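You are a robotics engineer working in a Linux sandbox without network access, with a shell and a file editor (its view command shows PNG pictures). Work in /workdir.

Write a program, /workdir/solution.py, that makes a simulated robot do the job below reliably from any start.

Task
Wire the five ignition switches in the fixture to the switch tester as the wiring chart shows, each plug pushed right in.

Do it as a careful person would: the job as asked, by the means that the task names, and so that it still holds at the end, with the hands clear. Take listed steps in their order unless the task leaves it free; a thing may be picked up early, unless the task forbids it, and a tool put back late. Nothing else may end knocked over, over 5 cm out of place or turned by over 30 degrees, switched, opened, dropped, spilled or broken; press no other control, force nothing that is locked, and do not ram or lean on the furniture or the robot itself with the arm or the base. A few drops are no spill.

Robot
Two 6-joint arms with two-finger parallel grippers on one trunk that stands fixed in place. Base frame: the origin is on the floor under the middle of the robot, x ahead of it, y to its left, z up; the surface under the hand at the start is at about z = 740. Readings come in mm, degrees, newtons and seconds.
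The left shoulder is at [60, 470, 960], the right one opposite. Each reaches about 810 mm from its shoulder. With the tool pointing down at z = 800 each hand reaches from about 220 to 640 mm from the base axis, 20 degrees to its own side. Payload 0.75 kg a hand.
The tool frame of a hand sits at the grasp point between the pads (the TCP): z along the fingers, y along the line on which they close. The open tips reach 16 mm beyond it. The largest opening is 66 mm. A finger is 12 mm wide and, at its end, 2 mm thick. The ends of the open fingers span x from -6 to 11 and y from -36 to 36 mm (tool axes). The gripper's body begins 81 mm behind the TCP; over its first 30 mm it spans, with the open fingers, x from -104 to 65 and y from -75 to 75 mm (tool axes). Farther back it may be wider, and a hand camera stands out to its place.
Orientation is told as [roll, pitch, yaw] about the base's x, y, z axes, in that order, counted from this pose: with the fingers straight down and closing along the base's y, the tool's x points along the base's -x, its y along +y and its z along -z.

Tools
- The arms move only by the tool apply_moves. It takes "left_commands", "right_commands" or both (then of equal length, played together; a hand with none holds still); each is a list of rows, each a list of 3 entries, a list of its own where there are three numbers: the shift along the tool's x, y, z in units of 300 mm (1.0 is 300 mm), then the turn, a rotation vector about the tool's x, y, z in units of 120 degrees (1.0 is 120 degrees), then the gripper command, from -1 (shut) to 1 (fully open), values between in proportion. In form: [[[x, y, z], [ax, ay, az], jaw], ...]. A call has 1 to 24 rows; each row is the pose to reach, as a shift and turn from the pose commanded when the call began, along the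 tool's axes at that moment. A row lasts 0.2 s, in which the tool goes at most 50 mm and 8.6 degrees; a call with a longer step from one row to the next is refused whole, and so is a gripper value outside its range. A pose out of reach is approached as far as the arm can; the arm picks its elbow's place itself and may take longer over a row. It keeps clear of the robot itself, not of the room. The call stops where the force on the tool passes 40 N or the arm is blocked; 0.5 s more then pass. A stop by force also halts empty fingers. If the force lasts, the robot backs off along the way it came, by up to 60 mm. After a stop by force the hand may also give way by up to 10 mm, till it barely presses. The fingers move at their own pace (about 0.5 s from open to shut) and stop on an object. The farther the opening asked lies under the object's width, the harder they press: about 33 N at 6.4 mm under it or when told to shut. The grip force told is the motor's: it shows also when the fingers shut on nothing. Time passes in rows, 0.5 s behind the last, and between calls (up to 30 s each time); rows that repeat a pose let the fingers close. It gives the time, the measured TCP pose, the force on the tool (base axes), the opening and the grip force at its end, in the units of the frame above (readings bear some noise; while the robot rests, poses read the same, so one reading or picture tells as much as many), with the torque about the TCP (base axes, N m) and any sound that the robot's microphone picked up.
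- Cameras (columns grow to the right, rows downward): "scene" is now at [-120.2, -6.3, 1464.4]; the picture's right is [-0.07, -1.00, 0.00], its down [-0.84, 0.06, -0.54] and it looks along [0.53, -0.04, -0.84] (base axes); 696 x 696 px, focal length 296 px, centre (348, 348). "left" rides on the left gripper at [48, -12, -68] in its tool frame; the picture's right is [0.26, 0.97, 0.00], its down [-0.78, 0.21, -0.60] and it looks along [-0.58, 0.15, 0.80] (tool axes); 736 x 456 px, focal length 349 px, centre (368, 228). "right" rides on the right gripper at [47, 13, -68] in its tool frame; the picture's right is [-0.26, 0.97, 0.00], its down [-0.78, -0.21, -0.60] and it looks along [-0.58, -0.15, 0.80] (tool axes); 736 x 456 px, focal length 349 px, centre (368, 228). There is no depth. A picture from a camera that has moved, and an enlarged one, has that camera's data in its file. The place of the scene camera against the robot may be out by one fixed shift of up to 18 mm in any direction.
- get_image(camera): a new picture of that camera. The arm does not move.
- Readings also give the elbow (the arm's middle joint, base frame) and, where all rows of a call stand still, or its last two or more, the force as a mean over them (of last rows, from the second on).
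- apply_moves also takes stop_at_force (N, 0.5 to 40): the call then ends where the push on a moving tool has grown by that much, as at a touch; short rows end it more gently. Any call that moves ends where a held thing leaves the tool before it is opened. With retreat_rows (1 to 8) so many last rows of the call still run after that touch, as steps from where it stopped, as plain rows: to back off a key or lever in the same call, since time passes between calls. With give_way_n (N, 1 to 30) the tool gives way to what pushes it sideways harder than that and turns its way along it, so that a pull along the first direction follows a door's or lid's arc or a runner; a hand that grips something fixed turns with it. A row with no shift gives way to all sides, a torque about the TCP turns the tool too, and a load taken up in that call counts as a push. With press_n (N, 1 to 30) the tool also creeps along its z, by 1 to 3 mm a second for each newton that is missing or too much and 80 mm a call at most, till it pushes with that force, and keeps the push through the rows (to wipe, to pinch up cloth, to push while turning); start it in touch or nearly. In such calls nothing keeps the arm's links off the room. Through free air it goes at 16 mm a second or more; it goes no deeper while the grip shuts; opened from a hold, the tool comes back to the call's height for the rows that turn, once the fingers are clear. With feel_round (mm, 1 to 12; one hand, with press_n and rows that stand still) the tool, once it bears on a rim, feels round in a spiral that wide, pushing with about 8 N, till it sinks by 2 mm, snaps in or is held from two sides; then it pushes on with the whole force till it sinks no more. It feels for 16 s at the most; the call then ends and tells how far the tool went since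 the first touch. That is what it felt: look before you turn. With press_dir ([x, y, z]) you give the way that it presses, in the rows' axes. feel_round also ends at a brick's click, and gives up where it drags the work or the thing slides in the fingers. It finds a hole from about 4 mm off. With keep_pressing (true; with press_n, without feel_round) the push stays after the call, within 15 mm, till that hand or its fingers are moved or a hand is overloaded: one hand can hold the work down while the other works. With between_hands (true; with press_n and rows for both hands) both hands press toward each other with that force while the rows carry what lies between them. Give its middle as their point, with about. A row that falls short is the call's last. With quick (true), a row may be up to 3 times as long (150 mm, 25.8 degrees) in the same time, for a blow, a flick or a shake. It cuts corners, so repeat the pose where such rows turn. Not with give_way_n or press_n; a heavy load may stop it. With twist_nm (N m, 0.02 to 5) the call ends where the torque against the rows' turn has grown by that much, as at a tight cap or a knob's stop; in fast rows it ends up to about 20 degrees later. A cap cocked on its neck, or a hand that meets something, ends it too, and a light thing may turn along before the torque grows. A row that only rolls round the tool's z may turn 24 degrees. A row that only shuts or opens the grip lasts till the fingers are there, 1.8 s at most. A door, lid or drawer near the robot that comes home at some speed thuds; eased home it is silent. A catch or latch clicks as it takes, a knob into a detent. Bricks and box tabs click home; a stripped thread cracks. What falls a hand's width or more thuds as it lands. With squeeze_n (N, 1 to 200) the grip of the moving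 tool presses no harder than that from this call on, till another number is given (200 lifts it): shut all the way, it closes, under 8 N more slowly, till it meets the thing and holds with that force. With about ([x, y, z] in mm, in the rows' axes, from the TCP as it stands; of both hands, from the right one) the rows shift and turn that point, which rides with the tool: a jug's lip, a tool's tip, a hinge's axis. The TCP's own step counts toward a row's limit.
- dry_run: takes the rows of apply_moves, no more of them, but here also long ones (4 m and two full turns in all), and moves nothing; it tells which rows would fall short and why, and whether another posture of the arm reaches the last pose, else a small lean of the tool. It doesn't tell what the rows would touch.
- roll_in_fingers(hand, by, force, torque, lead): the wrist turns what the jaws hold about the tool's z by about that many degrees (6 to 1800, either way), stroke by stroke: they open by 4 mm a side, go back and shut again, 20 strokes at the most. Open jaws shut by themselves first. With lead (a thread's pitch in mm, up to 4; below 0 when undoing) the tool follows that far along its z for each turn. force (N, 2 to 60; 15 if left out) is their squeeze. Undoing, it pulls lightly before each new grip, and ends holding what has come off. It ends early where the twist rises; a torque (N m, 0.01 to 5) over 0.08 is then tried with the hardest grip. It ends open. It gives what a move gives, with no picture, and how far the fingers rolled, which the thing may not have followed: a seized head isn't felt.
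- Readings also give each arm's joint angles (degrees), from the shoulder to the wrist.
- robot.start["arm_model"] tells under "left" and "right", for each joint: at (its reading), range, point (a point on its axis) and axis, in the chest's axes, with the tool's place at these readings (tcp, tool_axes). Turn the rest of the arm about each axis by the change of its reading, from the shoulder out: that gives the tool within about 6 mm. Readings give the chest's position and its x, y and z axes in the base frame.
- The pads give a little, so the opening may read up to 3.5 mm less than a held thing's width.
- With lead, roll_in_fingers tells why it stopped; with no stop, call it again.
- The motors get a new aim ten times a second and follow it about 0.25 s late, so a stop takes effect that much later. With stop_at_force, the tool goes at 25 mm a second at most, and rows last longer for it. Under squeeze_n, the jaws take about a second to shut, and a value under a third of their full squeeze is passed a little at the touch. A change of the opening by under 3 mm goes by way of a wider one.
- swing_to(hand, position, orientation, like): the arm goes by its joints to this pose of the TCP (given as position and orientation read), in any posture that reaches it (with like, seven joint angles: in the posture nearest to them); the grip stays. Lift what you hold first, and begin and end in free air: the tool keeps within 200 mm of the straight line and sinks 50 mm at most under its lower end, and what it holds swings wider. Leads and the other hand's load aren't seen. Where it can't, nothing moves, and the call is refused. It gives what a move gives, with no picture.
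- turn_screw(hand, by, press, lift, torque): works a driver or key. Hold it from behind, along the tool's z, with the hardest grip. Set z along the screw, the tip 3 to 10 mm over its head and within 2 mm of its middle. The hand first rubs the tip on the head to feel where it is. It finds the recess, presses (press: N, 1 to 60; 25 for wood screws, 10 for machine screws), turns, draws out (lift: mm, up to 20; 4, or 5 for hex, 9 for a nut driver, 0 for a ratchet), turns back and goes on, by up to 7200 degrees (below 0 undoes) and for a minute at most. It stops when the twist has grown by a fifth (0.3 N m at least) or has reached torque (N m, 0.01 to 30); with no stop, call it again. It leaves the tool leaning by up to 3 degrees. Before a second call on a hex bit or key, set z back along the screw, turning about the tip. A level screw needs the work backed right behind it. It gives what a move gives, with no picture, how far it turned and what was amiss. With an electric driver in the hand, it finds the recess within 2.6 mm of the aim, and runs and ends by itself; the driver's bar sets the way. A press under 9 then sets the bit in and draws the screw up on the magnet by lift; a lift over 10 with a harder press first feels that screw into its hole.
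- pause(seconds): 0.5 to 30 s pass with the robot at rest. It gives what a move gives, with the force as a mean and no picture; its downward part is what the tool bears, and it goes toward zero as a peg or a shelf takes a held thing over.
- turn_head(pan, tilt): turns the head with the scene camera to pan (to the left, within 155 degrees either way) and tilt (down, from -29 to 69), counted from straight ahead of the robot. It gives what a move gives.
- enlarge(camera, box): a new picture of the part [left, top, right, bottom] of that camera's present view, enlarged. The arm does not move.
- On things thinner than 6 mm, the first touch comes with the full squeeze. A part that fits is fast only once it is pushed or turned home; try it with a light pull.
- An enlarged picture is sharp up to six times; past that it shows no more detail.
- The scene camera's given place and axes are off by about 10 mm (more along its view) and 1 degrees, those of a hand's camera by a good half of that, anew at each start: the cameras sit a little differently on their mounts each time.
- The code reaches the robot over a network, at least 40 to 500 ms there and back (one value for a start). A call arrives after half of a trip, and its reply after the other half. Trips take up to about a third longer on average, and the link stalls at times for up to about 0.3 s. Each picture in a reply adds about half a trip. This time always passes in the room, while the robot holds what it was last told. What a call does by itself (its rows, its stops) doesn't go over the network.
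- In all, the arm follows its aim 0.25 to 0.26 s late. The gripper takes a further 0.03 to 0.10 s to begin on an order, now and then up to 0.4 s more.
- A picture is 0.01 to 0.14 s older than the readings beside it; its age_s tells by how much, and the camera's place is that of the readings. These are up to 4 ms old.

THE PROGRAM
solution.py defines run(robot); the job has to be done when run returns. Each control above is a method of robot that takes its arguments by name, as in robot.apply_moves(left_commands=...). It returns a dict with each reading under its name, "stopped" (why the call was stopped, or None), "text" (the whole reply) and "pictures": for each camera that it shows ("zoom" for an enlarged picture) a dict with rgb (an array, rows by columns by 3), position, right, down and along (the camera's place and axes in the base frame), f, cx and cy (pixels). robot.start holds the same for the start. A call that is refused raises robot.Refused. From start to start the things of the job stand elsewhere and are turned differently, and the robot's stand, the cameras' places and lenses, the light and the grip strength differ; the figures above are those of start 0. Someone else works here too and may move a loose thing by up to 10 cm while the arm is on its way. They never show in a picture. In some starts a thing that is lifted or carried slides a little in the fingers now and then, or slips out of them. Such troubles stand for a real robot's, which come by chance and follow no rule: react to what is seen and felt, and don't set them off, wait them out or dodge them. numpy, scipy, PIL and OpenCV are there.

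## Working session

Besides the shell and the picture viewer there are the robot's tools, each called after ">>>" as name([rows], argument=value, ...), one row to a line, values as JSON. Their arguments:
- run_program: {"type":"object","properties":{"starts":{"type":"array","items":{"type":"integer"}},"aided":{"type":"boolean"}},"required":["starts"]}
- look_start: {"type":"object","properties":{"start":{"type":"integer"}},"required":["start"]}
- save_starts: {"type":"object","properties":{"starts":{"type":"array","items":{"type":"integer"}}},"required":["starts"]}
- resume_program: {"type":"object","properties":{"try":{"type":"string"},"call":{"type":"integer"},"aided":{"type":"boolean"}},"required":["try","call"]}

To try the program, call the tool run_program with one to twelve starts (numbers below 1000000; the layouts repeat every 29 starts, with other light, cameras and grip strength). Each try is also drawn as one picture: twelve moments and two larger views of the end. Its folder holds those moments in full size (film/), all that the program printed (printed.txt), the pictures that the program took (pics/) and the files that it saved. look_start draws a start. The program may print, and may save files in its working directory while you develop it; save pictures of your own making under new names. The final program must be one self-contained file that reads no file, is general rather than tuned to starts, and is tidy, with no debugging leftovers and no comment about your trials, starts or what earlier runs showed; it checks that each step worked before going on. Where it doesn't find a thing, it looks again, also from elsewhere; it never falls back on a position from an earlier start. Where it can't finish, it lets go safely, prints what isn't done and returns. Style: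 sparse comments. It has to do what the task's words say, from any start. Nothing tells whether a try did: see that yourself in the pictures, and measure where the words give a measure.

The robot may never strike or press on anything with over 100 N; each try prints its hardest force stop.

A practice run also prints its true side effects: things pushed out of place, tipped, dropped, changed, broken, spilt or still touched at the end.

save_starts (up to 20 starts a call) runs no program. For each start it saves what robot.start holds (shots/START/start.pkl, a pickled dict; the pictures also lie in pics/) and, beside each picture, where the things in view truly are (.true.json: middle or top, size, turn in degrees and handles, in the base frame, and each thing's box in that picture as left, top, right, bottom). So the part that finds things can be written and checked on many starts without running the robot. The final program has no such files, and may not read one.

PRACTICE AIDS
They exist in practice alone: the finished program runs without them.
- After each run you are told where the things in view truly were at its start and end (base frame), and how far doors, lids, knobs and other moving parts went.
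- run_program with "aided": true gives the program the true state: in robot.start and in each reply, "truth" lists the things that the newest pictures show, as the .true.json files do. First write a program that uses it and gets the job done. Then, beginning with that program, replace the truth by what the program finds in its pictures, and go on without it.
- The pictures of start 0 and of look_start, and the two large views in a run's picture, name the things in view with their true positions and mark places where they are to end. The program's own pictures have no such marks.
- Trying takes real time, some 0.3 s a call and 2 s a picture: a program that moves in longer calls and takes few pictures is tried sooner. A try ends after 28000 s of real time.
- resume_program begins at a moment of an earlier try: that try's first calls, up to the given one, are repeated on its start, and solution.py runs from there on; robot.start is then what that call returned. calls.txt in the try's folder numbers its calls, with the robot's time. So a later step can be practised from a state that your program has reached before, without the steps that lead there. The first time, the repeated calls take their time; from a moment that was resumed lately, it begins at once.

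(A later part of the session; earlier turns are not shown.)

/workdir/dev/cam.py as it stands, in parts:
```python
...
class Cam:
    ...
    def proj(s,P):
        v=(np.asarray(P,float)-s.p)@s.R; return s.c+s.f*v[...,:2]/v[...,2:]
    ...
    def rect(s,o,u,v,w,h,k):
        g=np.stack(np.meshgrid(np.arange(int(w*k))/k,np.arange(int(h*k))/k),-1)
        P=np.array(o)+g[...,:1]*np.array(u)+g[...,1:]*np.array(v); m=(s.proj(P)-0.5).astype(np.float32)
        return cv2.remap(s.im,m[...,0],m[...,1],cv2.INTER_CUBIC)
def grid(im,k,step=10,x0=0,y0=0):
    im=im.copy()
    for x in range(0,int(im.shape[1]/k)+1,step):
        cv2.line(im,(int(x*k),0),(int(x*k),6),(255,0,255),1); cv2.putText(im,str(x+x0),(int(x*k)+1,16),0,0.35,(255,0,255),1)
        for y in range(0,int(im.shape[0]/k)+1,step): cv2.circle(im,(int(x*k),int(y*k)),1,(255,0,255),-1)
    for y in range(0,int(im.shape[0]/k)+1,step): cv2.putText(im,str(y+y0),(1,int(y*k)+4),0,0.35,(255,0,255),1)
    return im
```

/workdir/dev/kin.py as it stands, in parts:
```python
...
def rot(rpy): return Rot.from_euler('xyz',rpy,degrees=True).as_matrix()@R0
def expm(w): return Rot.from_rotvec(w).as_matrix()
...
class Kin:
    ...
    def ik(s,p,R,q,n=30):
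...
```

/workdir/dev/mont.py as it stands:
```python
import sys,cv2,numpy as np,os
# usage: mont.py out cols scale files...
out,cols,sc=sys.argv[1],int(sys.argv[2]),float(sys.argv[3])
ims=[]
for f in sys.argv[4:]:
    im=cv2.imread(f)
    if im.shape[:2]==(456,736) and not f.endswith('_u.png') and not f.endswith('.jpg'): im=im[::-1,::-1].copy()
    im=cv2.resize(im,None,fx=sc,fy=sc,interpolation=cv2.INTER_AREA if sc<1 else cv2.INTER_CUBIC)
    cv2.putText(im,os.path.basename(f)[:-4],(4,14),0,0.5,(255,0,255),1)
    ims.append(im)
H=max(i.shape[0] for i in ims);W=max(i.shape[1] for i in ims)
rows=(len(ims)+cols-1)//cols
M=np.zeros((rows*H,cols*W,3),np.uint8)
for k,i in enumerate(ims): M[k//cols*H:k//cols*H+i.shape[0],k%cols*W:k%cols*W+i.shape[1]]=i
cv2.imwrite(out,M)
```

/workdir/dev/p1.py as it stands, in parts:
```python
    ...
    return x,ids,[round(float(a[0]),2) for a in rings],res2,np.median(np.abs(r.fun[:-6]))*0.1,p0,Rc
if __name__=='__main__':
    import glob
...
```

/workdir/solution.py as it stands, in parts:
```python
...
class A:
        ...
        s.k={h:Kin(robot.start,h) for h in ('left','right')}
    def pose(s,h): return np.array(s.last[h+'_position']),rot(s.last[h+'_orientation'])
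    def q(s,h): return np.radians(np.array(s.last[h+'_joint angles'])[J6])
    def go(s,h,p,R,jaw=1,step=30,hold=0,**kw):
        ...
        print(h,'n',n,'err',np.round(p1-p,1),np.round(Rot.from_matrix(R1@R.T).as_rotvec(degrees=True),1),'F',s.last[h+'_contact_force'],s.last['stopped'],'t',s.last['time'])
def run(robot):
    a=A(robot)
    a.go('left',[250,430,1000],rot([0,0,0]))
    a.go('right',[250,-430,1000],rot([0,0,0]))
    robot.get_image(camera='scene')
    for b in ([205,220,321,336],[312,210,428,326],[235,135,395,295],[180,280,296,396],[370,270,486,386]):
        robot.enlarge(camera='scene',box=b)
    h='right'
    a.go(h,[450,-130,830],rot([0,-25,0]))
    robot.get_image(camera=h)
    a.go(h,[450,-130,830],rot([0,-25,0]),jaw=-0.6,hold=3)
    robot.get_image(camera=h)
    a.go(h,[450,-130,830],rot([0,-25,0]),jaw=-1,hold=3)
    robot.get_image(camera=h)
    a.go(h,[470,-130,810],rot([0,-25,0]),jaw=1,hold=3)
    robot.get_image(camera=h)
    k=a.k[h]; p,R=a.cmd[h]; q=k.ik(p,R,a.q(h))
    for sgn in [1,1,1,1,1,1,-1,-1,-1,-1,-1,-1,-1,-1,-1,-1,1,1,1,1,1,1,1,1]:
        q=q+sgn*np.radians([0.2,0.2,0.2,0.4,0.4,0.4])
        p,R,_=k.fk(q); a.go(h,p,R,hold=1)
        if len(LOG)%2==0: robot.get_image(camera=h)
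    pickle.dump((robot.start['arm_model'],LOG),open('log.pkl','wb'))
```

View /workdir/view/a.png

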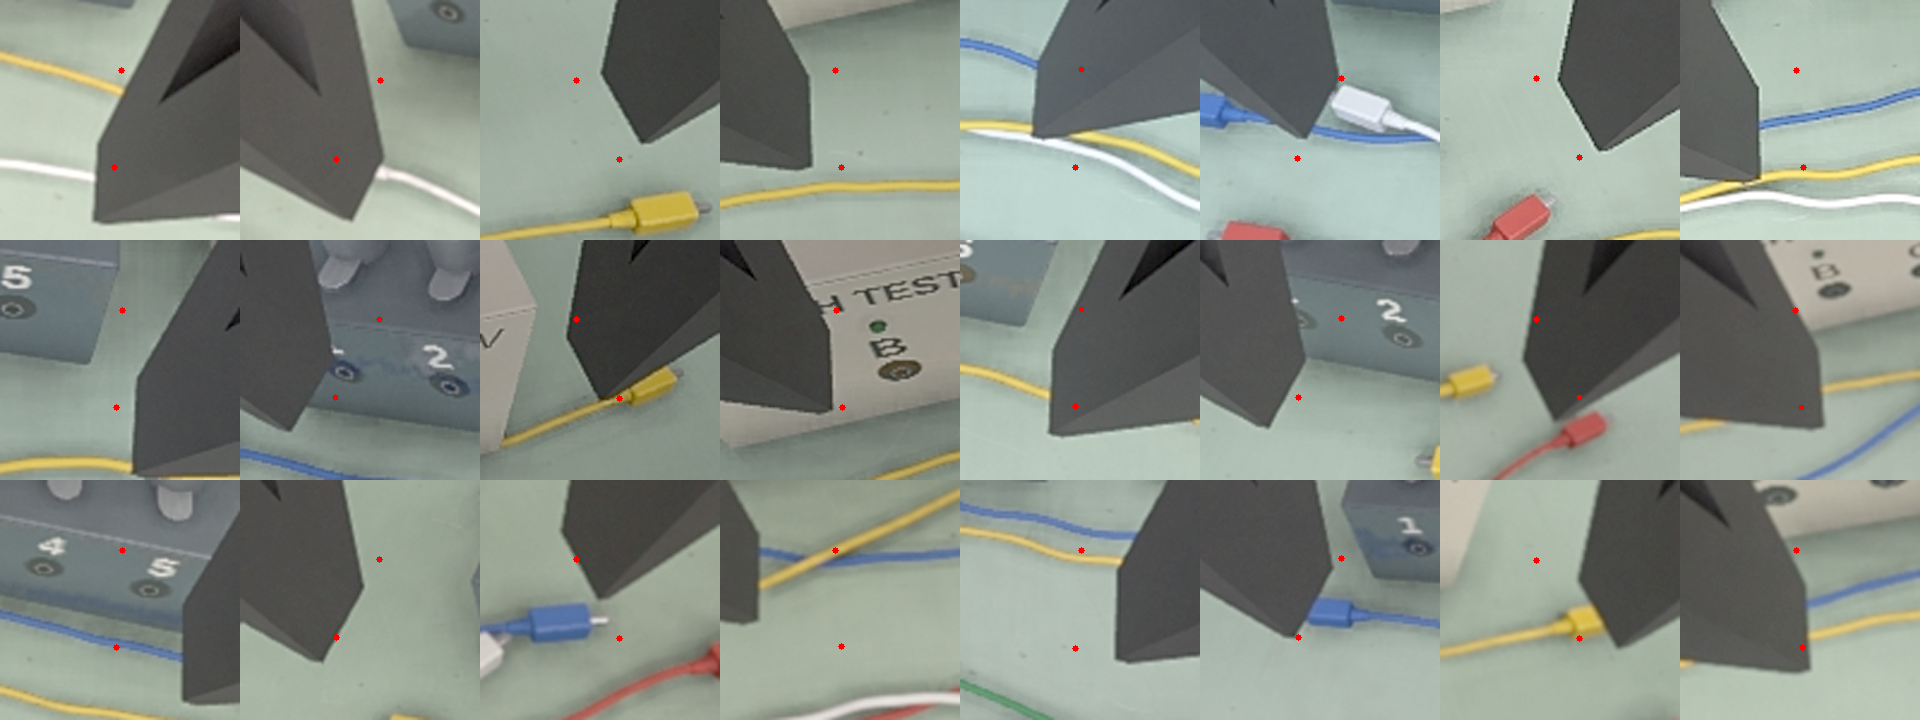

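```bash
cd /workdir/dev; cat > f1.py <<'E'
from cam import *
import pickle
from scipy.optimize import least_squares
from scipy.ndimage import map_coordinates, gaussian_filter1d
def samp(g,uv): return map_coordinates(g,[uv[...,1]-.5,uv[...,0]-.5],order=1,mode='nearest')
def model(m,g):
    xa,xb,k1,k2,k3,t,z,y0,k4=m; P=[];D=[];I=[]
    for s in (-1,1):
        A=np.array([xa,s*(g/2+y0),z]);B=np.array([xb,s*(g/2+y0),z]);B2=B+[0,s*t,0]
        for a,b,n in ((A,A+30*np.array([-k1,s*k4,-1]),14),(A,B,12),(B2,B2+18*np.array([k2,s*k3,-1]),12)):
            for u in np.linspace(.12,.88,n): P.append(a+(b-a)*u);D.append(b-a);I.append([0,s*(g/2+1.5),6])
    return np.array(P),np.array(D),np.array(I)
def geom(c,m,g):
    P,D,I=model(m,g); uv=c.proj(P); t=c.proj(P+D*1e-3)-uv; n=np.c_[-t[:,1],t[:,0]]; n/=np.linalg.norm(n,axis=1)[:,None]
    n*=np.sign(((uv-c.proj(I))*n).sum(1))[:,None]; return P,uv,n
def load(path,p,R):
    c=Cam(path); c.p0=R.T@(c.p-p); c.Rn=R.T@c.R; c.p=c.p0.copy(); c.R=c.Rn.copy()
    c.g=np.log(cv2.GaussianBlur(c.im.max(2).astype(np.float32),(0,0),0.6)+30); return c
def setc(c,x): c.p=c.p0+x[:3]; c.R=expm(np.radians(x[3:6]))@c.Rn
def coarse(c,m,g):
    P,uv,n=geom(c,m,g); G=cv2.GaussianBlur(c.g,(0,0),1.5); a=np.arange(-13,13.1,1.)
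    T=np.stack(np.meshgrid(a,a,a[::2]),-1).reshape(-1,3)@c.Rn.T
    q=c.proj(P[None,::2]-T[:,None]); s=np.minimum(samp(G,q+3*n[::2])-samp(G,q-3*n[::2]),0.6).mean(1)
    return np.r_[T[s.argmax()],0,0,0]
def edges(c,m,g,w):
    P,uv,n=geom(c,m,g); t=np.arange(-w,w+.01,.25); pr=np.exp(samp(c.g,uv[:,None]+t[None,:,None]*n[:,None]))
    d=gaussian_filter1d(pr,3,axis=1,order=1,mode='nearest')/pr.min(1)[:,None]; j=d.argmax(1); ok=d.max(1)>0.015
    return uv+t[j][:,None]*n,n,ok
def res(c,m,g,x,E):
    setc(c,x); e,n,ok=E; return np.r_[(((c.proj(model(m,g)[0])-e)*n).sum(1))[ok]/0.4,x[:3]/4,x[3:]/0.5]
if __name__=='__main__':
    np.set_printoptions(precision=2,suppress=True,linewidth=200)
    m=np.array([-6,6,0.1,0.25,0.4,1.5,16,0,0]); data=[]
    for s in range(0,40,2):
        st=pickle.load(open(f'/workdir/shots/{s}/start.pkl','rb'))
        for h in ('left','right'): data.append([(load(f'/workdir/shots/{s}/pics/000_{h}.png',np.array(st[h+'_position']),rot(st[h+'_orientation'])),66.)])
    _,LOG=pickle.load(open('/workdir/runs/004_start0/log.pkl','rb'))
    ex=[]
    for i,f in ((2,'011'),(3,'014'),(4,'016')):
        r=LOG[i][3]; ex.append((load(f'/workdir/runs/004_start0/pics/{f}_right.png',np.array(r['right_position']),rot(r['right_orientation'])),r['right_finger_gap'])); print(r['right_finger_gap'],r['right_grasp_force'])
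    data.append(ex[:2])
    X=[coarse(d[0][0],m,d[0][1]) for d in data]
    from scipy.sparse import lil_matrix
    for w in (10,6,4,3):
        E=[]
        for d,x in zip(data,X):
            for c,g in d: setc(c,x)
            E.append([edges(c,m,g,w) for c,g in d])
        def blocks(z): return [np.concatenate([res(c,z[:9],g,z[9+6*i:15+6*i],e) for (c,g),e in zip(d,E[i])]) for i,d in enumerate(data)]
        z=np.r_[m,np.concatenate(X)]; B=blocks(z); S=lil_matrix((sum(map(len,B))+1,len(z))); k=0
        for i,b in enumerate(B): S[k:k+len(b),:9]=1; S[k:k+len(b),9+6*i:15+6*i]=1; k+=len(b)
        S[k,6]=1
        r=least_squares(lambda z:np.r_[np.concatenate(blocks(z)),(z[6]-16)/1.0],z,jac_sparsity=S,loss='soft_l1',max_nfev=25,x_scale='jac')
        m=r.x[:9]; X=list(r.x[9:].reshape(-1,6)); print(m,np.median(np.abs(r.fun))*.4)
    X=np.array(X); print(X[0:40:2].mean(0),X[1:40:2].mean(0),X.std(0),X[1],X[-1])
    ims=[]
    for c,g in ex+data[2]:
        if c is not data[2][0][0]: setc(c,X[-1])
        im=(255*(c.im/255.)**0.6).astype(np.uint8)
        for u in c.proj(model(m,g)[0]): cv2.circle(im,tuple(np.floor(u).astype(int)),1,(0,0,255),-1)
        ims.append(im[::-1,::-1][100:340,100:640])
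    cv2.imwrite('/workdir/view/a.png',np.vstack([np.hstack(ims[:2]),np.hstack(ims[2:])]))
E
time python3 f1.py
```

```text
66.4 0.0
13.7 0.1
0.1 24.4
[-3.13  6.9   0.33  0.2   0.44  2.09 16.   -0.05  0.09] 0.10970120148231649
[-1.78  7.9   0.36  0.21  0.42  2.62 15.83 -0.13  0.1 ] 0.09426329157658814
[-1.52  8.21  0.36  0.2   0.43  2.5  15.85 -0.11  0.1 ] 0.03583616261098292
[-1.38  8.34  0.36  0.2   0.43  2.47 15.85 -0.12  0.1 ] 0.024721273985958206
[-1.19 -0.31 -0.14 -0.18 -0.14 -0.01] [ 0.78 -0.23 -0.29  0.04 -0.05  0.06] [4.24 3.14 5.68 0.28 0.3  0.32] [-0.88 -0.17  7.7   0.36  0.33  0.32] [ 0.22 -0.52  6.81  0.11  0.26  0.18]
real	1m6.003s
user	1m4.687s
sys	0m1.261s
```

View /workdir/view/a.png

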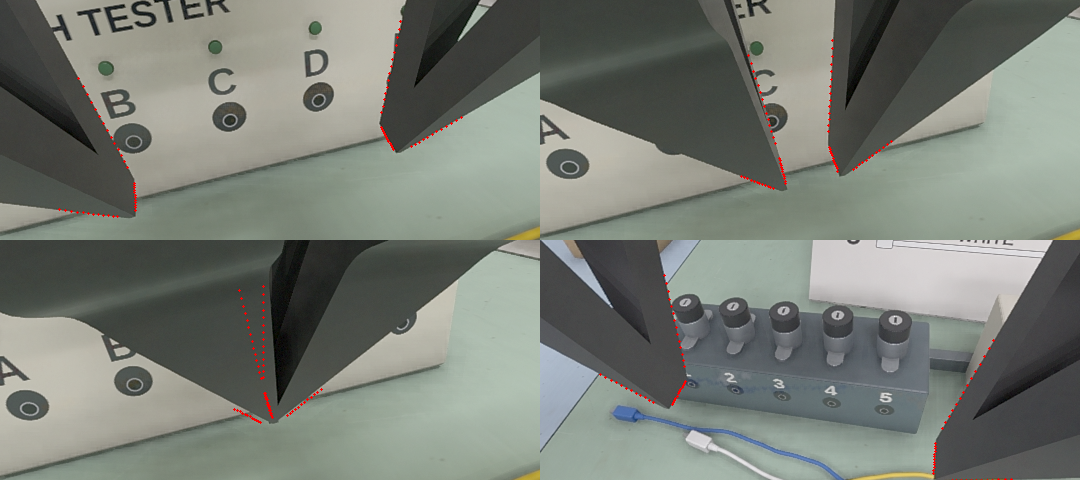

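```bash
cd /workdir
python3 - <<'E'
import json,numpy as np,glob
for s in range(29):
    boxes={};T=None
    for ss in (s,s+29):
        if ss>39: continue
        t=json.load(open(f'shots/{ss}/pics/000_scene.true.json'))['things']; T=T or t
        for x in t:
            if 'switch' in x['name']: boxes[x['name'][7]]=x
    out=[];P=[]
    for x in T:
        if 'plug' in x['name']:
            p=np.array(x['centre'][:2]); P.append(p)
            lead=[l for l in T if l['name']==x['name'].replace('plug','lead')][0]
            c=np.array(lead['corners'])[:,:2]; e=c[np.argmin(np.linalg.norm(c-p,axis=1))]; d=p-e
            for k,b in boxes.items():
                a=np.radians(b['yaw']+90); q=p-b['centre'][:2]; q=np.array([q@[np.cos(a),np.sin(a)],q@[-np.sin(a),np.cos(a)]])
                dd=np.linalg.norm(np.maximum(np.abs(q)-[45,135],0))
                if dd<85: out.append((k,x['name'][:3],int(dd),'front',int(-q[0]-45),'y',int(q[1]),'dir',int(np.degrees(np.arctan2(d[1],d[0])))))
    P=np.array(P);D=np.linalg.norm(P[:,None]-P[None],axis=2)+np.eye(10)*999
    print(s,list(boxes),'minpair',int(D.min()),out,set(tuple(x['size']) for x in T if 'plug' in x['name'])-{(13,13,46)})
E
cd runs/003_start0/film; python3 /workdir/dev/mont.py /workdir/view/a.png 2 1 05_12s.png 07_17s.png; python3 -c "
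import cv2;print(cv2.imread('05_12s.png').shape)"
```

```text
0 ['t'] minpair 42 [] set()
1 ['f', 't'] minpair 54 [('f', 'blu', 80, 'front', 69, 'y', 175, 'dir', 90), ('t', 'blu', 83, 'front', 83, 'y', -49, 'dir', -90), ('f', 'whi', 59, 'front', 59, 'y', 97, 'dir', 79)] set()
2 ['f', 't'] minpair 46 [('f', 'blu', 53, 'front', 29, 'y', 180, 'dir', 87), ('t', 'blu', 83, 'front', 83, 'y', -31, 'dir', -75), ('f', 'whi', 46, 'front', 46, 'y', 81, 'dir', 75)] set()
3 ['f', 't'] minpair 72 [('f', 'yel', 38, 'front', 38, 'y', 15, 'dir', 92), ('t', 'yel', 69, 'front', 22, 'y', -201, 'dir', -87), ('t', 'blu', 53, 'front', 53, 'y', -14, 'dir', -70)] set()
4 ['t'] minpair 55 [] set()
5 ['t'] minpair 41 [('t', 'yel', 45, 'front', 45, 'y', -82, 'dir', -87)] set()
6 ['f'] minpair 57 [('f', 'yel', 31, 'front', 31, 'y', 14, 'dir', 84)] set()
7 ['t'] minpair 37 [('t', 'yel', 38, 'front', 38, 'y', -95, 'dir', -84)] set()
8 ['f'] minpair 49 [('f', 'yel', 71, 'front', 71, 'y', 2, 'dir', 98), ('f', 'blu', 76, 'front', 32, 'y', 204, 'dir', 87)] set()
9 ['t'] minpair 55 [] set()
10 ['t'] minpair 84 [] set()
11 ['t'] minpair 70 [('t', 'yel', 72, 'front', 36, 'y', -198, 'dir', -87), ('t', 'blu', 25, 'front', 25, 'y', -68, 'dir', -84)] set()
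12 ['f'] minpair 30 [('f', 'red', 22, 'front', 22, 'y', 1, 'dir', 75), ('f', 'yel', 37, 'front', 37, 'y', 92, 'dir', 92), ('f', 'blu', 66, 'front', 28, 'y', 195, 'dir', 84)] set()
13 ['f'] minpair 55 [('f', 'yel', 50, 'front', 50, 'y', 11, 'dir', 81)] set()
14 ['f'] minpair 76 [('f', 'yel', 59, 'front', 59, 'y', 63, 'dir', 81)] set()
15 ['t'] minpair 55 [('t', 'yel', 73, 'front', 73, 'y', -146, 'dir', -90), ('t', 'blu', 38, 'front', 38, 'y', -62, 'dir', -87)] set()
16 ['f'] minpair 61 [('f', 'yel', 63, 'front', 63, 'y', 1, 'dir', 73), ('f', 'blu', 57, 'front', 2, 'y', 192, 'dir', 78)] set()
17 ['t'] minpair 64 [('t', 'yel', 50, 'front', 50, 'y', -141, 'dir', -90)] set()
18 ['t'] minpair 41 [('t', 'blu', 33, 'front', 33, 'y', -57, 'dir', -78)] set()
19 ['t'] minpair 50 [] set()
20 ['t'] minpair 39 [] set()
21 ['f'] minpair 61 [('f', 'red', 69, 'front', 69, 'y', 0, 'dir', 90), ('f', 'blu', 60, 'front', 19, 'y', 192, 'dir', 90)] set()
22 ['f'] minpair 42 [('f', 'whi', 68, 'front', 56, 'y', 173, 'dir', 92)] set()
23 ['f'] minpair 70 [('f', 'red', 63, 'front', 38, 'y', 185, 'dir', 92), ('f', 'yel', 39, 'front', 39, 'y', 28, 'dir', 90)] set()
24 ['f'] minpair 60 [('f', 'red', 53, 'front', 31, 'y', 178, 'dir', 78), ('f', 'yel', 50, 'front', 50, 'y', 14, 'dir', 95)] set()
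25 ['f'] minpair 54 [('f', 'red', 77, 'front', 77, 'y', 99, 'dir', 73), ('f', 'yel', 80, 'front', 80, 'y', 2, 'dir', 73), ('f', 'blu', 68, 'front', 53, 'y', 176, 'dir', 84)] set()
26 ['t'] minpair 44 [('t', 'blu', 55, 'front', 49, 'y', -162, 'dir', -90)] set()
27 ['f'] minpair 36 [('f', 'yel', 63, 'front', 63, 'y', 119, 'dir', 95)] set()
28 ['f'] minpair 67 [('f', 'yel', 34, 'front', 34, 'y', 124, 'dir', 87)] set()
(400, 640, 3)
```

View /workdir/view/a.png

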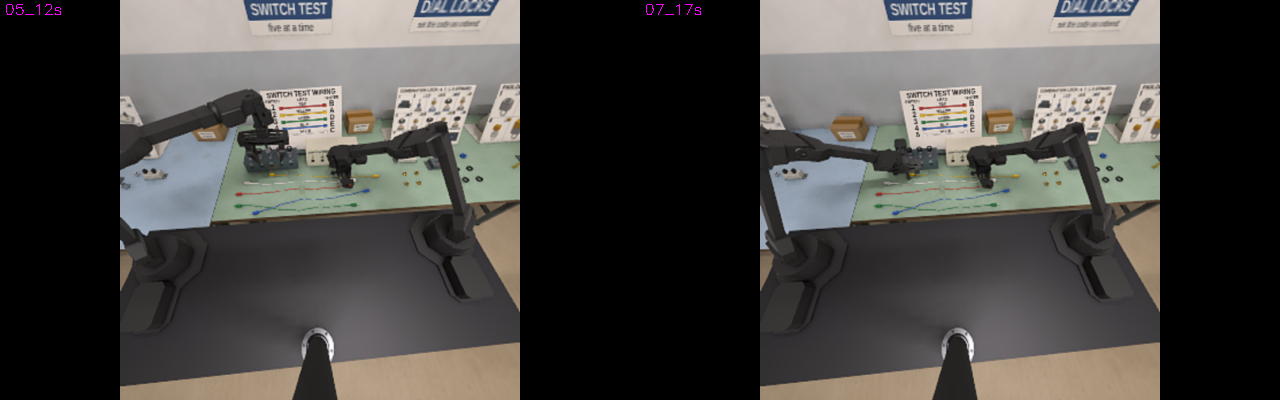

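```bash
cd /workdir; python3 - <<'E'
s=open('solution.py').read()
s=s[:s.index('def run(robot)')]+'''
def box(pic,P,r):
    v=np.array(P)-pic['position']; u=pic['cx']+pic['f']*(v@pic['right'])/(v@pic['along']); w=pic['cy']+pic['f']*(v@pic['down'])/(v@pic['along'])
    return [int(u-r),int(w-r),int(u+r),int(w+r)]
def run(robot):
    a=A(robot)
    a.go('left',[250,430,1000],rot([0,0,0]))
    h='right'; sc=robot.start['pictures']['scene']
    for rpy in ([0,-45,0],[0,-45,90-45*0],):
        pass
    P=np.array([380,-60,980.]); d=P-sc['position']; el=np.degrees(np.arctan2(-d[2],d[0]))
    Rf=rot([0,90-el-0,0])@np.eye(3)
    Rf=rot([0,el,0])
    a.go(h,P,Rf,jaw=-0.15); a.go(h,P,Rf,jaw=-0.15,hold=2)
    robot.enlarge(camera='scene',box=box(sc,P-Rf[:,2]*80,75))
    Rs=Rf@expm([0,0,np.pi/2])
    a.go(h,P,Rs,jaw=-0.15); a.go(h,P,Rs,jaw=-0.15,hold=2)
    robot.enlarge(camera='scene',box=box(sc,P-Rf[:,2]*80,75))
    a.go(h,[380,-200,900],rot([0,-25,-90]))
    for g in (1,0.4,-0.15,-0.6,-0.85):
        a.go(h,[380,-200,900],rot([0,-25,-90]),jaw=g,hold=3); robot.get_image(camera=h)
    for z in (810,780):
        for i in range(2): a.go(h,[278,-206,z],rot([0,-25,-90]),jaw=-0.15)
        robot.get_image(camera=h); robot.enlarge(camera=h,box=[248,30,488,230])
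    a.go(h,[278,-206,850],rot([0,-25,-90]),jaw=-0.15)
    h='left'
    a.go(h,[380,300,900],rot([0,-25,90]))
    for g in (1,0.4,-0.15,-0.6,-0.85):
        a.go(h,[380,300,900],rot([0,-25,90]),jaw=g,hold=3); robot.get_image(camera=h)
    for z in (810,780):
        for i in range(2): a.go(h,[382,342,z],rot([0,-25,90]),jaw=-0.15)
        robot.get_image(camera=h); robot.enlarge(camera=h,box=[248,30,488,230])
    pickle.dump((robot.start['arm_model'],LOG),open('log.pkl','wb'))
'''
open('solution.py','w').write(s)
E
```

```text
(no output)
```

>>> run_program(starts=[29])

```text
start 29: the program ran to its end; ended at 50 s after 46 calls; force stops 0; side effects: none; picture: runs/005_start29/film.png
truly, at the start (base frame, mm): red lead middle [388.0, 70.0, 743.0]; red plug middle [382.0, 342.0, 746.0], turned -105.0 degrees; red plug middle [394.0, -202.0, 746.0], turned -41.0 degrees; yellow lead middle [468.0, -81.0, 743.0]; yellow plug middle [493.0, 190.0, 746.0], turned -77.0 degrees; yellow plug middle [442.0, -351.0, 746.0], turned -170.0 degrees; green lead middle [287.0, 65.0, 743.0]; green plug middle [315.0, 334.0, 746.0], turned -153.0 degrees; green plug middle [278.0, -206.0, 746.0], turned -82.0 degrees; blue lead middle [322.0, -15.0, 743.0]; blue plug middle [271.0, 250.0, 747.0], turned -74.0 degrees; blue plug middle [354.0, -284.0, 746.0], turned -148.0 degrees; white lead middle [436.0, 42.0, 743.0]; white plug middle [446.0, 313.0, 746.0], turned -146.0 degrees; white plug middle [426.0, -230.0, 746.0], turned -51.0 degrees; switch tester middle [588.0, -130.0, 797.0], turned -90.0 degrees
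truly, at the end (base frame, mm): red lead middle [388.0, 70.0, 743.0]; red plug middle [382.0, 342.0, 746.0], turned -105.0 degrees; yellow lead middle [468.0, -81.0, 743.0]; yellow plug middle [493.0, 190.0, 746.0], turned -77.0 degrees; yellow plug middle [442.0, -351.0, 746.0], turned -170.0 degrees; green lead middle [287.0, 65.0, 743.0]; green plug middle [315.0, 334.0, 746.0], turned -153.0 degrees; green plug middle [278.0, -206.0, 746.0], turned -82.0 degrees; blue lead middle [322.0, -15.0, 743.0]; blue plug middle [271.0, 250.0, 747.0], turned -74.0 degrees; blue plug middle [354.0, -284.0, 746.0], turned -148.0 degrees; white lead middle [436.0, 42.0, 743.0]; white plug middle [446.0, 313.0, 746.0], turned -146.0 degrees; switch fixture middle [569.0, 186.0, 797.0], turned -88.0 degrees; dial hub middle [383.0, -500.0, 745.0], turned -90.0 degrees; switch tester middle [588.0, -130.0, 797.0], turned -90.0 degrees
left n 12 err [-0.2 -1.5 -0.4] [-0.8  0.2  0.1] F [4.3, -1.2, 1.9] None t 3.1
right n 6 err [-14.3 -20.6   9.1] [  0.4 -12.2   0.1] F [-7.1, -6.2, -1.5] None t 4.9
right n 1 err [-14.4 -20.6   8.9] [  0.4 -12.1   0.1] F [-6.0, -5.3, 0.0] None t 6.2
right n 12 err [-14.9 -20.6   6.4] [  0.1 -11.4   0.3] F [4.7, 2.5, 1.0] None t 9.6
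right n 1 err [-14.9 -20.5   6.2] [  0.  -11.4   0.1] F [4.7, 3.9, 0.3] None t 11.0
right n 7 err [  1.5 -20.3   3.2] [ -0.1 -10.4  -0.3] F [5.6, 5.3, -2.2] None t 13.4
right n 1 err [  1.8 -20.8   3.2] [ -0.1 -10.6  -0.1] F [5.7, 5.6, -1.0] None t 15.0
right n 1 err [  1.7 -20.8   3.3] [ -0.1 -10.7  -0. ] F [4.9, 5.2, -1.9] None t 17.0
right n 1 err [  1.4 -20.8   3.2] [ -0.1 -10.7  -0. ] F [4.5, 4.3, -1.9] None t 19.1
right n 1 err [  1.2 -20.9   3.3] [ -0.1 -10.7  -0. ] F [4.7, 4.7, -2.0] None t 21.1
right n 1 err [  1.1 -20.9   3.5] [ -0.1 -10.7  -0. ] F [3.7, 4.6, -1.6] None t 23.1
right n 5 err [ 25.7 -19.4  -5.9] [  0.8 -11.6  -0.4] F [0.5, 0.4, 2.4] None t 25.2
right n 1 err [ 25.5 -19.7  -6.5] [  0.8 -11.6  -0.4] F [0.5, 0.1, 2.8] None t 26.1
right n 2 err [ 28.  -21.   -5.8] [  0.4 -11.6   0.3] F [-1.7, -3.8, 2.5] None t 27.9
right n 1 err [ 28.4 -20.9  -6. ] [  0.4 -11.6   0.3] F [-2.5, -3.8, 2.7] None t 28.8
right n 3 err [ 17.4 -20.1 -14.5] [  0.1 -11.6  -0.4] F [1.8, 3.6, -3.0] None t 30.7
left n 12 err [-2.6  0.5  0.2] [-0.7  0.4 -0. ] F [-5.5, 4.6, -1.7] None t 33.9
left n 1 err [-2.2  0.2  0.1] [-0.6  0.4  0.1] F [-4.5, 4.6, -0.4] None t 35.4
left n 1 err [-2.2 -0.1  0.1] [-0.6  0.3  0.2] F [-3.4, 3.6, 0.7] None t 37.4
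left n 1 err [-2.1 -0.1  0.3] [-0.5  0.3  0.3] F [-3.9, 4.3, 0.0] None t 39.5
left n 1 err [-2.5 -0.1  0.5] [-0.4  0.4  0.4] F [-4.6, 5.7, -0.5] None t 41.5
left n 1 err [-1.  -1.3 -0.2] [-0.8  0.1  0.2] F [-1.7, 1.8, 0.3] None t 43.6
left n 4 err [ 2.6 -5.4  2. ] [-1.2 -0.1 -0. ] F [1.3, -0.9, 1.6] None t 45.4
left n 1 err [ 2.7 -5.3  0.8] [-1.1  0.  -0.1] F [1.6, -2.0, 3.8] None t 46.3
left n 2 err [ 2.8 -5.9  2.3] [-1.1  0.1  0.3] F [1.1, 0.5, 1.5] None t 48.1
left n 1 err [ 2.8 -5.8  2. ] [-1.1  0.1  0.3] F [0.8, -0.3, 3.1] None t 49.0
```

```bash
cd /workdir; ls runs/005_start29/pics | grep png | tr '\n' ' '; cd dev; python3 - <<'E'
from cam import *
import pickle,glob
D='/workdir/runs/005_start29/'
_,LOG=pickle.load(open(D+'log.pkl','rb'))
print(LOG[1][3]['text'][-400:])
z=sorted(glob.glob(D+'pics/*zoom.png'))
ims=[]
for f,i,ax in ((z[0],2,1),(z[1],4,0)):
    c=Cam(f); r=LOG[i][3]; p=np.array(r['right_position']);R=rot(r['right_orientation']); print(np.round(R.T@(c.p-p)))
    c.im=(255*(c.im/255.)**0.55).astype(np.uint8)
    ims.append(grid(c.rect(p-120*R[:,ax]-240*R[:,2],R[:,ax],R[:,2],240,280,2.6),2.6,20,-120,-240))
cv2.imwrite('/workdir/view/a.png',np.hstack(ims))
import os
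os.system(f'python3 mont.py /workdir/view/b.png 2 0.8 '+' '.join(z[2:]))
E
```

```text
000_left.png 000_right.png 000_scene.png 005_zoom.png 008_zoom.png 012_right.png 014_right.png 017_right.png 019_right.png 021_right.png 025_right.png 026_zoom.png 029_right.png 030_zoom.png 035_left.png 038_left.png 040_left.png 042_left.png 045_left.png 048_left.png 049_zoom.png 053_left.png 054_zoom.png 3, 27.7, 124.8, 54.2]
right_elbow: [263.0, -280.5, 1094.3]
right hand out of reach, approached as far as the arm can: row 5 (row 5: joint 5 at its end (1 is at the shoulder); short by 11.0 mm and 4.0 degrees)
right joints allow a turn about the tool's z of: [120.0, -230.0]
chest position: [-0.1, 0.2, 960.1]
chest axes: [[1.0, 0.0, 0.0], [0.0, 1.0, 0.0], [0.0, 0.0, 1.0]]
head pan, tilt: [8.0, 47.7]
[ 665.   99. -147.]
[  96. -669. -142.]
```

View /workdir/view/a.png

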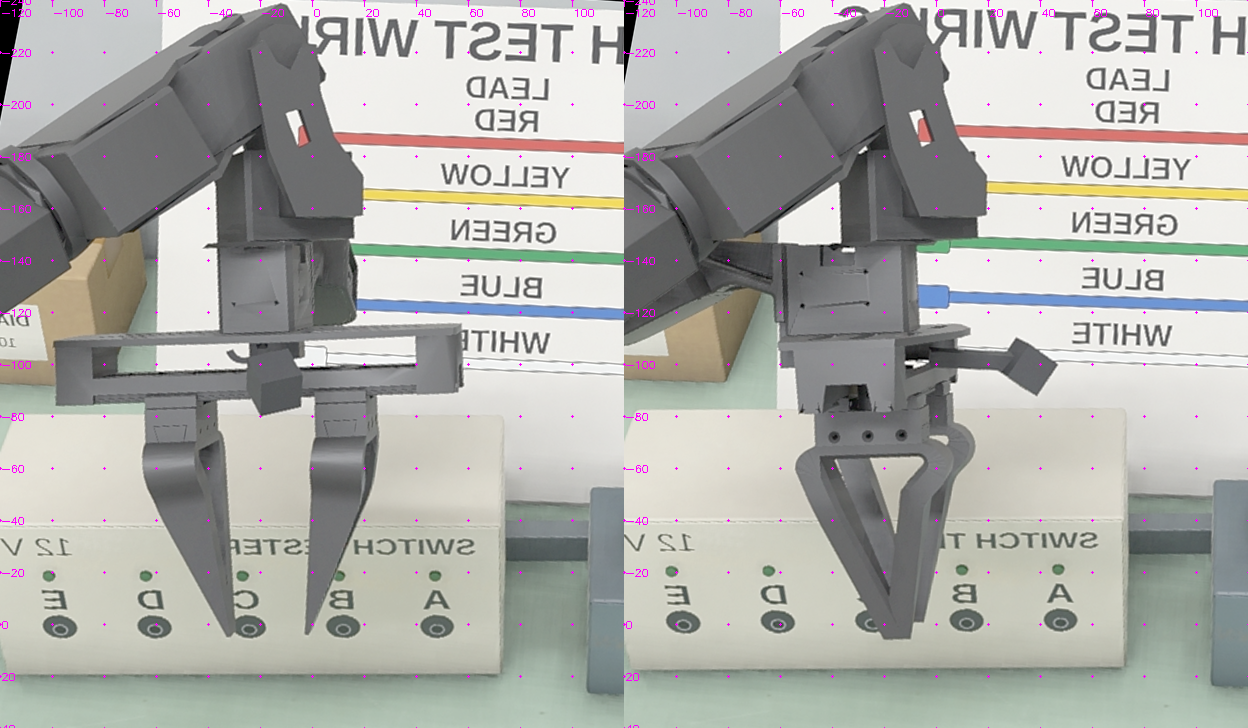

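View /workdir/view/b.png

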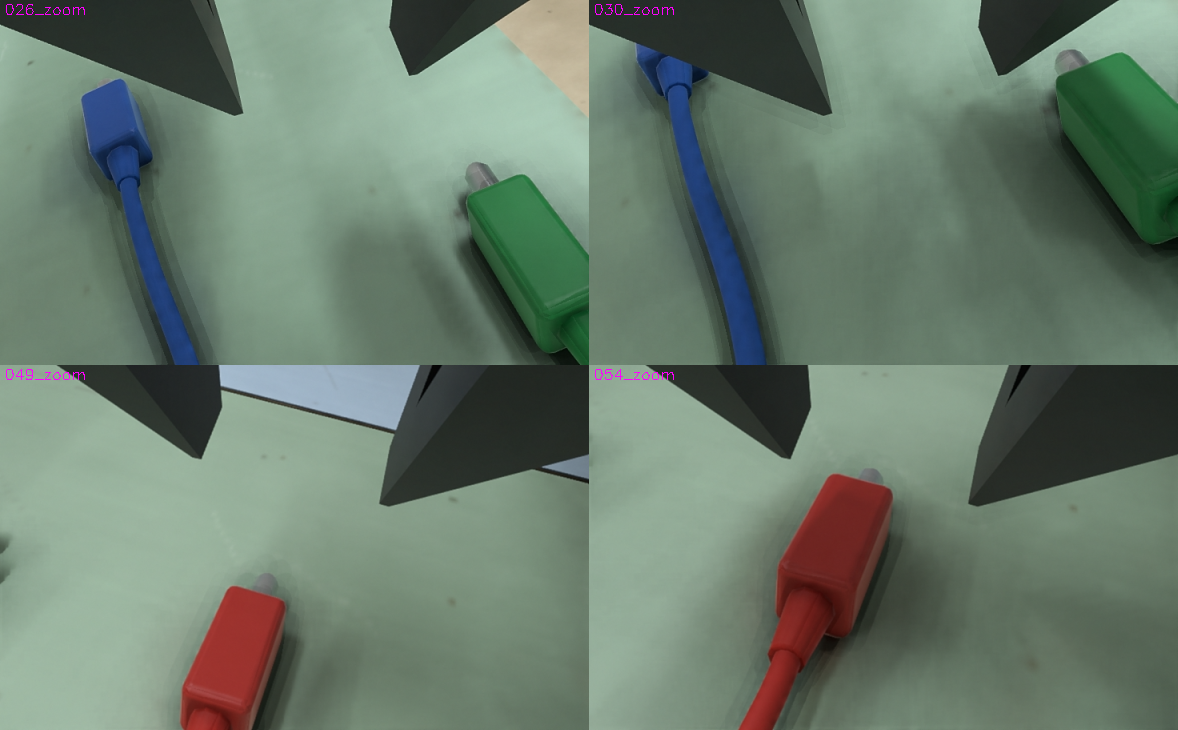

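```bash
cd /workdir
cd dev; python3 - <<'E'
from kin import *
import json,pickle
np.set_printoptions(precision=0,suppress=True,linewidth=200)
st=pickle.load(open('/workdir/shots/0/start.pkl','rb')); K={h:Kin(st,h) for h in ('left','right')}
Q={'left':[],'right':[]}
for s in range(29):
    T=json.load(open(f'/workdir/shots/{s}/pics/000_scene.true.json'))['things']
    for x in T:
        if 'plug' in x['name']:
            p=np.array(x['centre']);lead=[l for l in T if l['name']==x['name'].replace('plug','lead')][0]
            c=np.array(lead['corners']); e=c[np.argmin(np.linalg.norm(c-p,axis=1))]; d=p-e; yaw=np.degrees(np.arctan2(d[1],d[0]))
            h='left' if p[1]>0 else 'right'; k=K[h]; q=k.q0.copy()
            for u in np.linspace(0,1,6): q=k.ik(k.p0+(p+[0,0,12]-k.p0)*u,rot([0,-25*u,yaw*u]),q)
            Q[h].append(np.r_[np.degrees(q),p[:2],yaw])
for h in Q: A=np.array(Q[h]); print(h,A.min(0),A.max(0),np.degrees(K[h].lim).T)
for h,pts in (('left',[(440,20),(440,330),(520,-40),(520,330),(380,150)]),('right',[(480,-280),(480,-80),(530,20),(530,-280)])):
    for x,y in pts:
        k=K[h];q=k.q0.copy()
        for u in np.linspace(0,1,6): q=k.ik(k.p0+(np.array([x,y,792])-k.p0)*u,rot([0,-25*u,0]),q)
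        print(h,x,y,np.degrees(q))
print(np.linalg.norm(np.diff(K['left'].pt,axis=0),axis=1),np.linalg.norm(K['left'].p0-K['left'].pt[4]))
E
```

```text
left [ 13.  23.  27. -33.  45. 108. 223.  64.  29.] [ 69.  73. 133.  -6.  96. 169. 521. 446. 119.] [[-175. -104.    2. -175. -105. -175.]
 [ 175.   70.  178.  175.  126.  175.]]
right [  13.   18.   26.  -41.   35.  120.  221. -471. -125.] [ 58.  73. 145.  -5.  96. 172. 517. -62. -67.] [[-175. -104.    2. -175. -105. -175.]
 [ 175.   70.  178.  175.  126.  175.]]
left 440 20 [ 57.  50.  66. -26.  53.  71.]
left 440 330 [ 25.  20. 126. -43.  15.  65.]
left 520 -40 [ 54.  85.  -4. -19.  84.  53.]
left 520 330 [ 20.  29. 108. -24.  21.  42.]
left 380 150 [ 54.  29. 109. -39.  33.  85.]
right 480 -280 [ 30.  27. 112. -33.  22.  59.]
right 480 -80 [ 49.  46.  75. -27.  46.  66.]
right 530 20 [ 52.  79.   8. -19.  78.  53.]
right 530 -280 [ 26.  33. 101. -25.  26.  47.]
[ 48. 306. 200. 100. 105.] 199.74891739381212
```

```bash
cd /workdir/dev
python3 - <<'E'
from cam import *
np.set_printoptions(precision=2,suppress=True,linewidth=200)
def lc(im):
    L=np.log(im[...,::-1].astype(np.float32)+4); return np.dstack([L[...,0]-L[...,1],L[...,2]-L[...,1]]),L[...,1]
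H=np.zeros((400,400)); tabs=[]
for s in range(40):
    for cam in ('left','right'):
        im=cv2.GaussianBlur(cv2.imread(f'/workdir/shots/{s}/pics/000_{cam}.png'),(0,0),0.8); c,g=lc(im)
        sub=c[:150].reshape(-1,2)[(g[:150].ravel()>4.2)]; h,_,_=np.histogram2d(sub[:,0],sub[:,1],bins=100,range=[[-.6,.4]]*2); h=cv2.GaussianBlur(h,(0,0),2)
        m=np.array(np.unravel_index(h.argmax(),h.shape))/100-.595; near=np.linalg.norm(c-m,axis=2)<0.06
        tabs.append(np.r_[m,np.exp(np.median(g[near]))])
        d=(c-m)[:200][g[:200]>3.3]; H+=np.histogram2d(d[:,1],d[:,0],bins=400,range=[[-2,2]]*2)[0]
tabs=np.array(tabs); print(tabs.mean(0),tabs.std(0),tabs.min(0),tabs.max(0))
im=cv2.applyColorMap(np.clip(np.log1p(H)*25,0,255).astype(np.uint8),cv2.COLORMAP_TURBO); im=cv2.resize(im,None,fx=2.5,fy=2.5,interpolation=cv2.INTER_NEAREST)
cv2.imwrite('/workdir/view/a.png',grid(im,2.5,20,-200,-200))
E
```

```text
[ -0.13  -0.12 154.06] [ 0.03  0.04 18.41] [ -0.23  -0.21 104.  ] [ -0.06  -0.04 202.  ]
```

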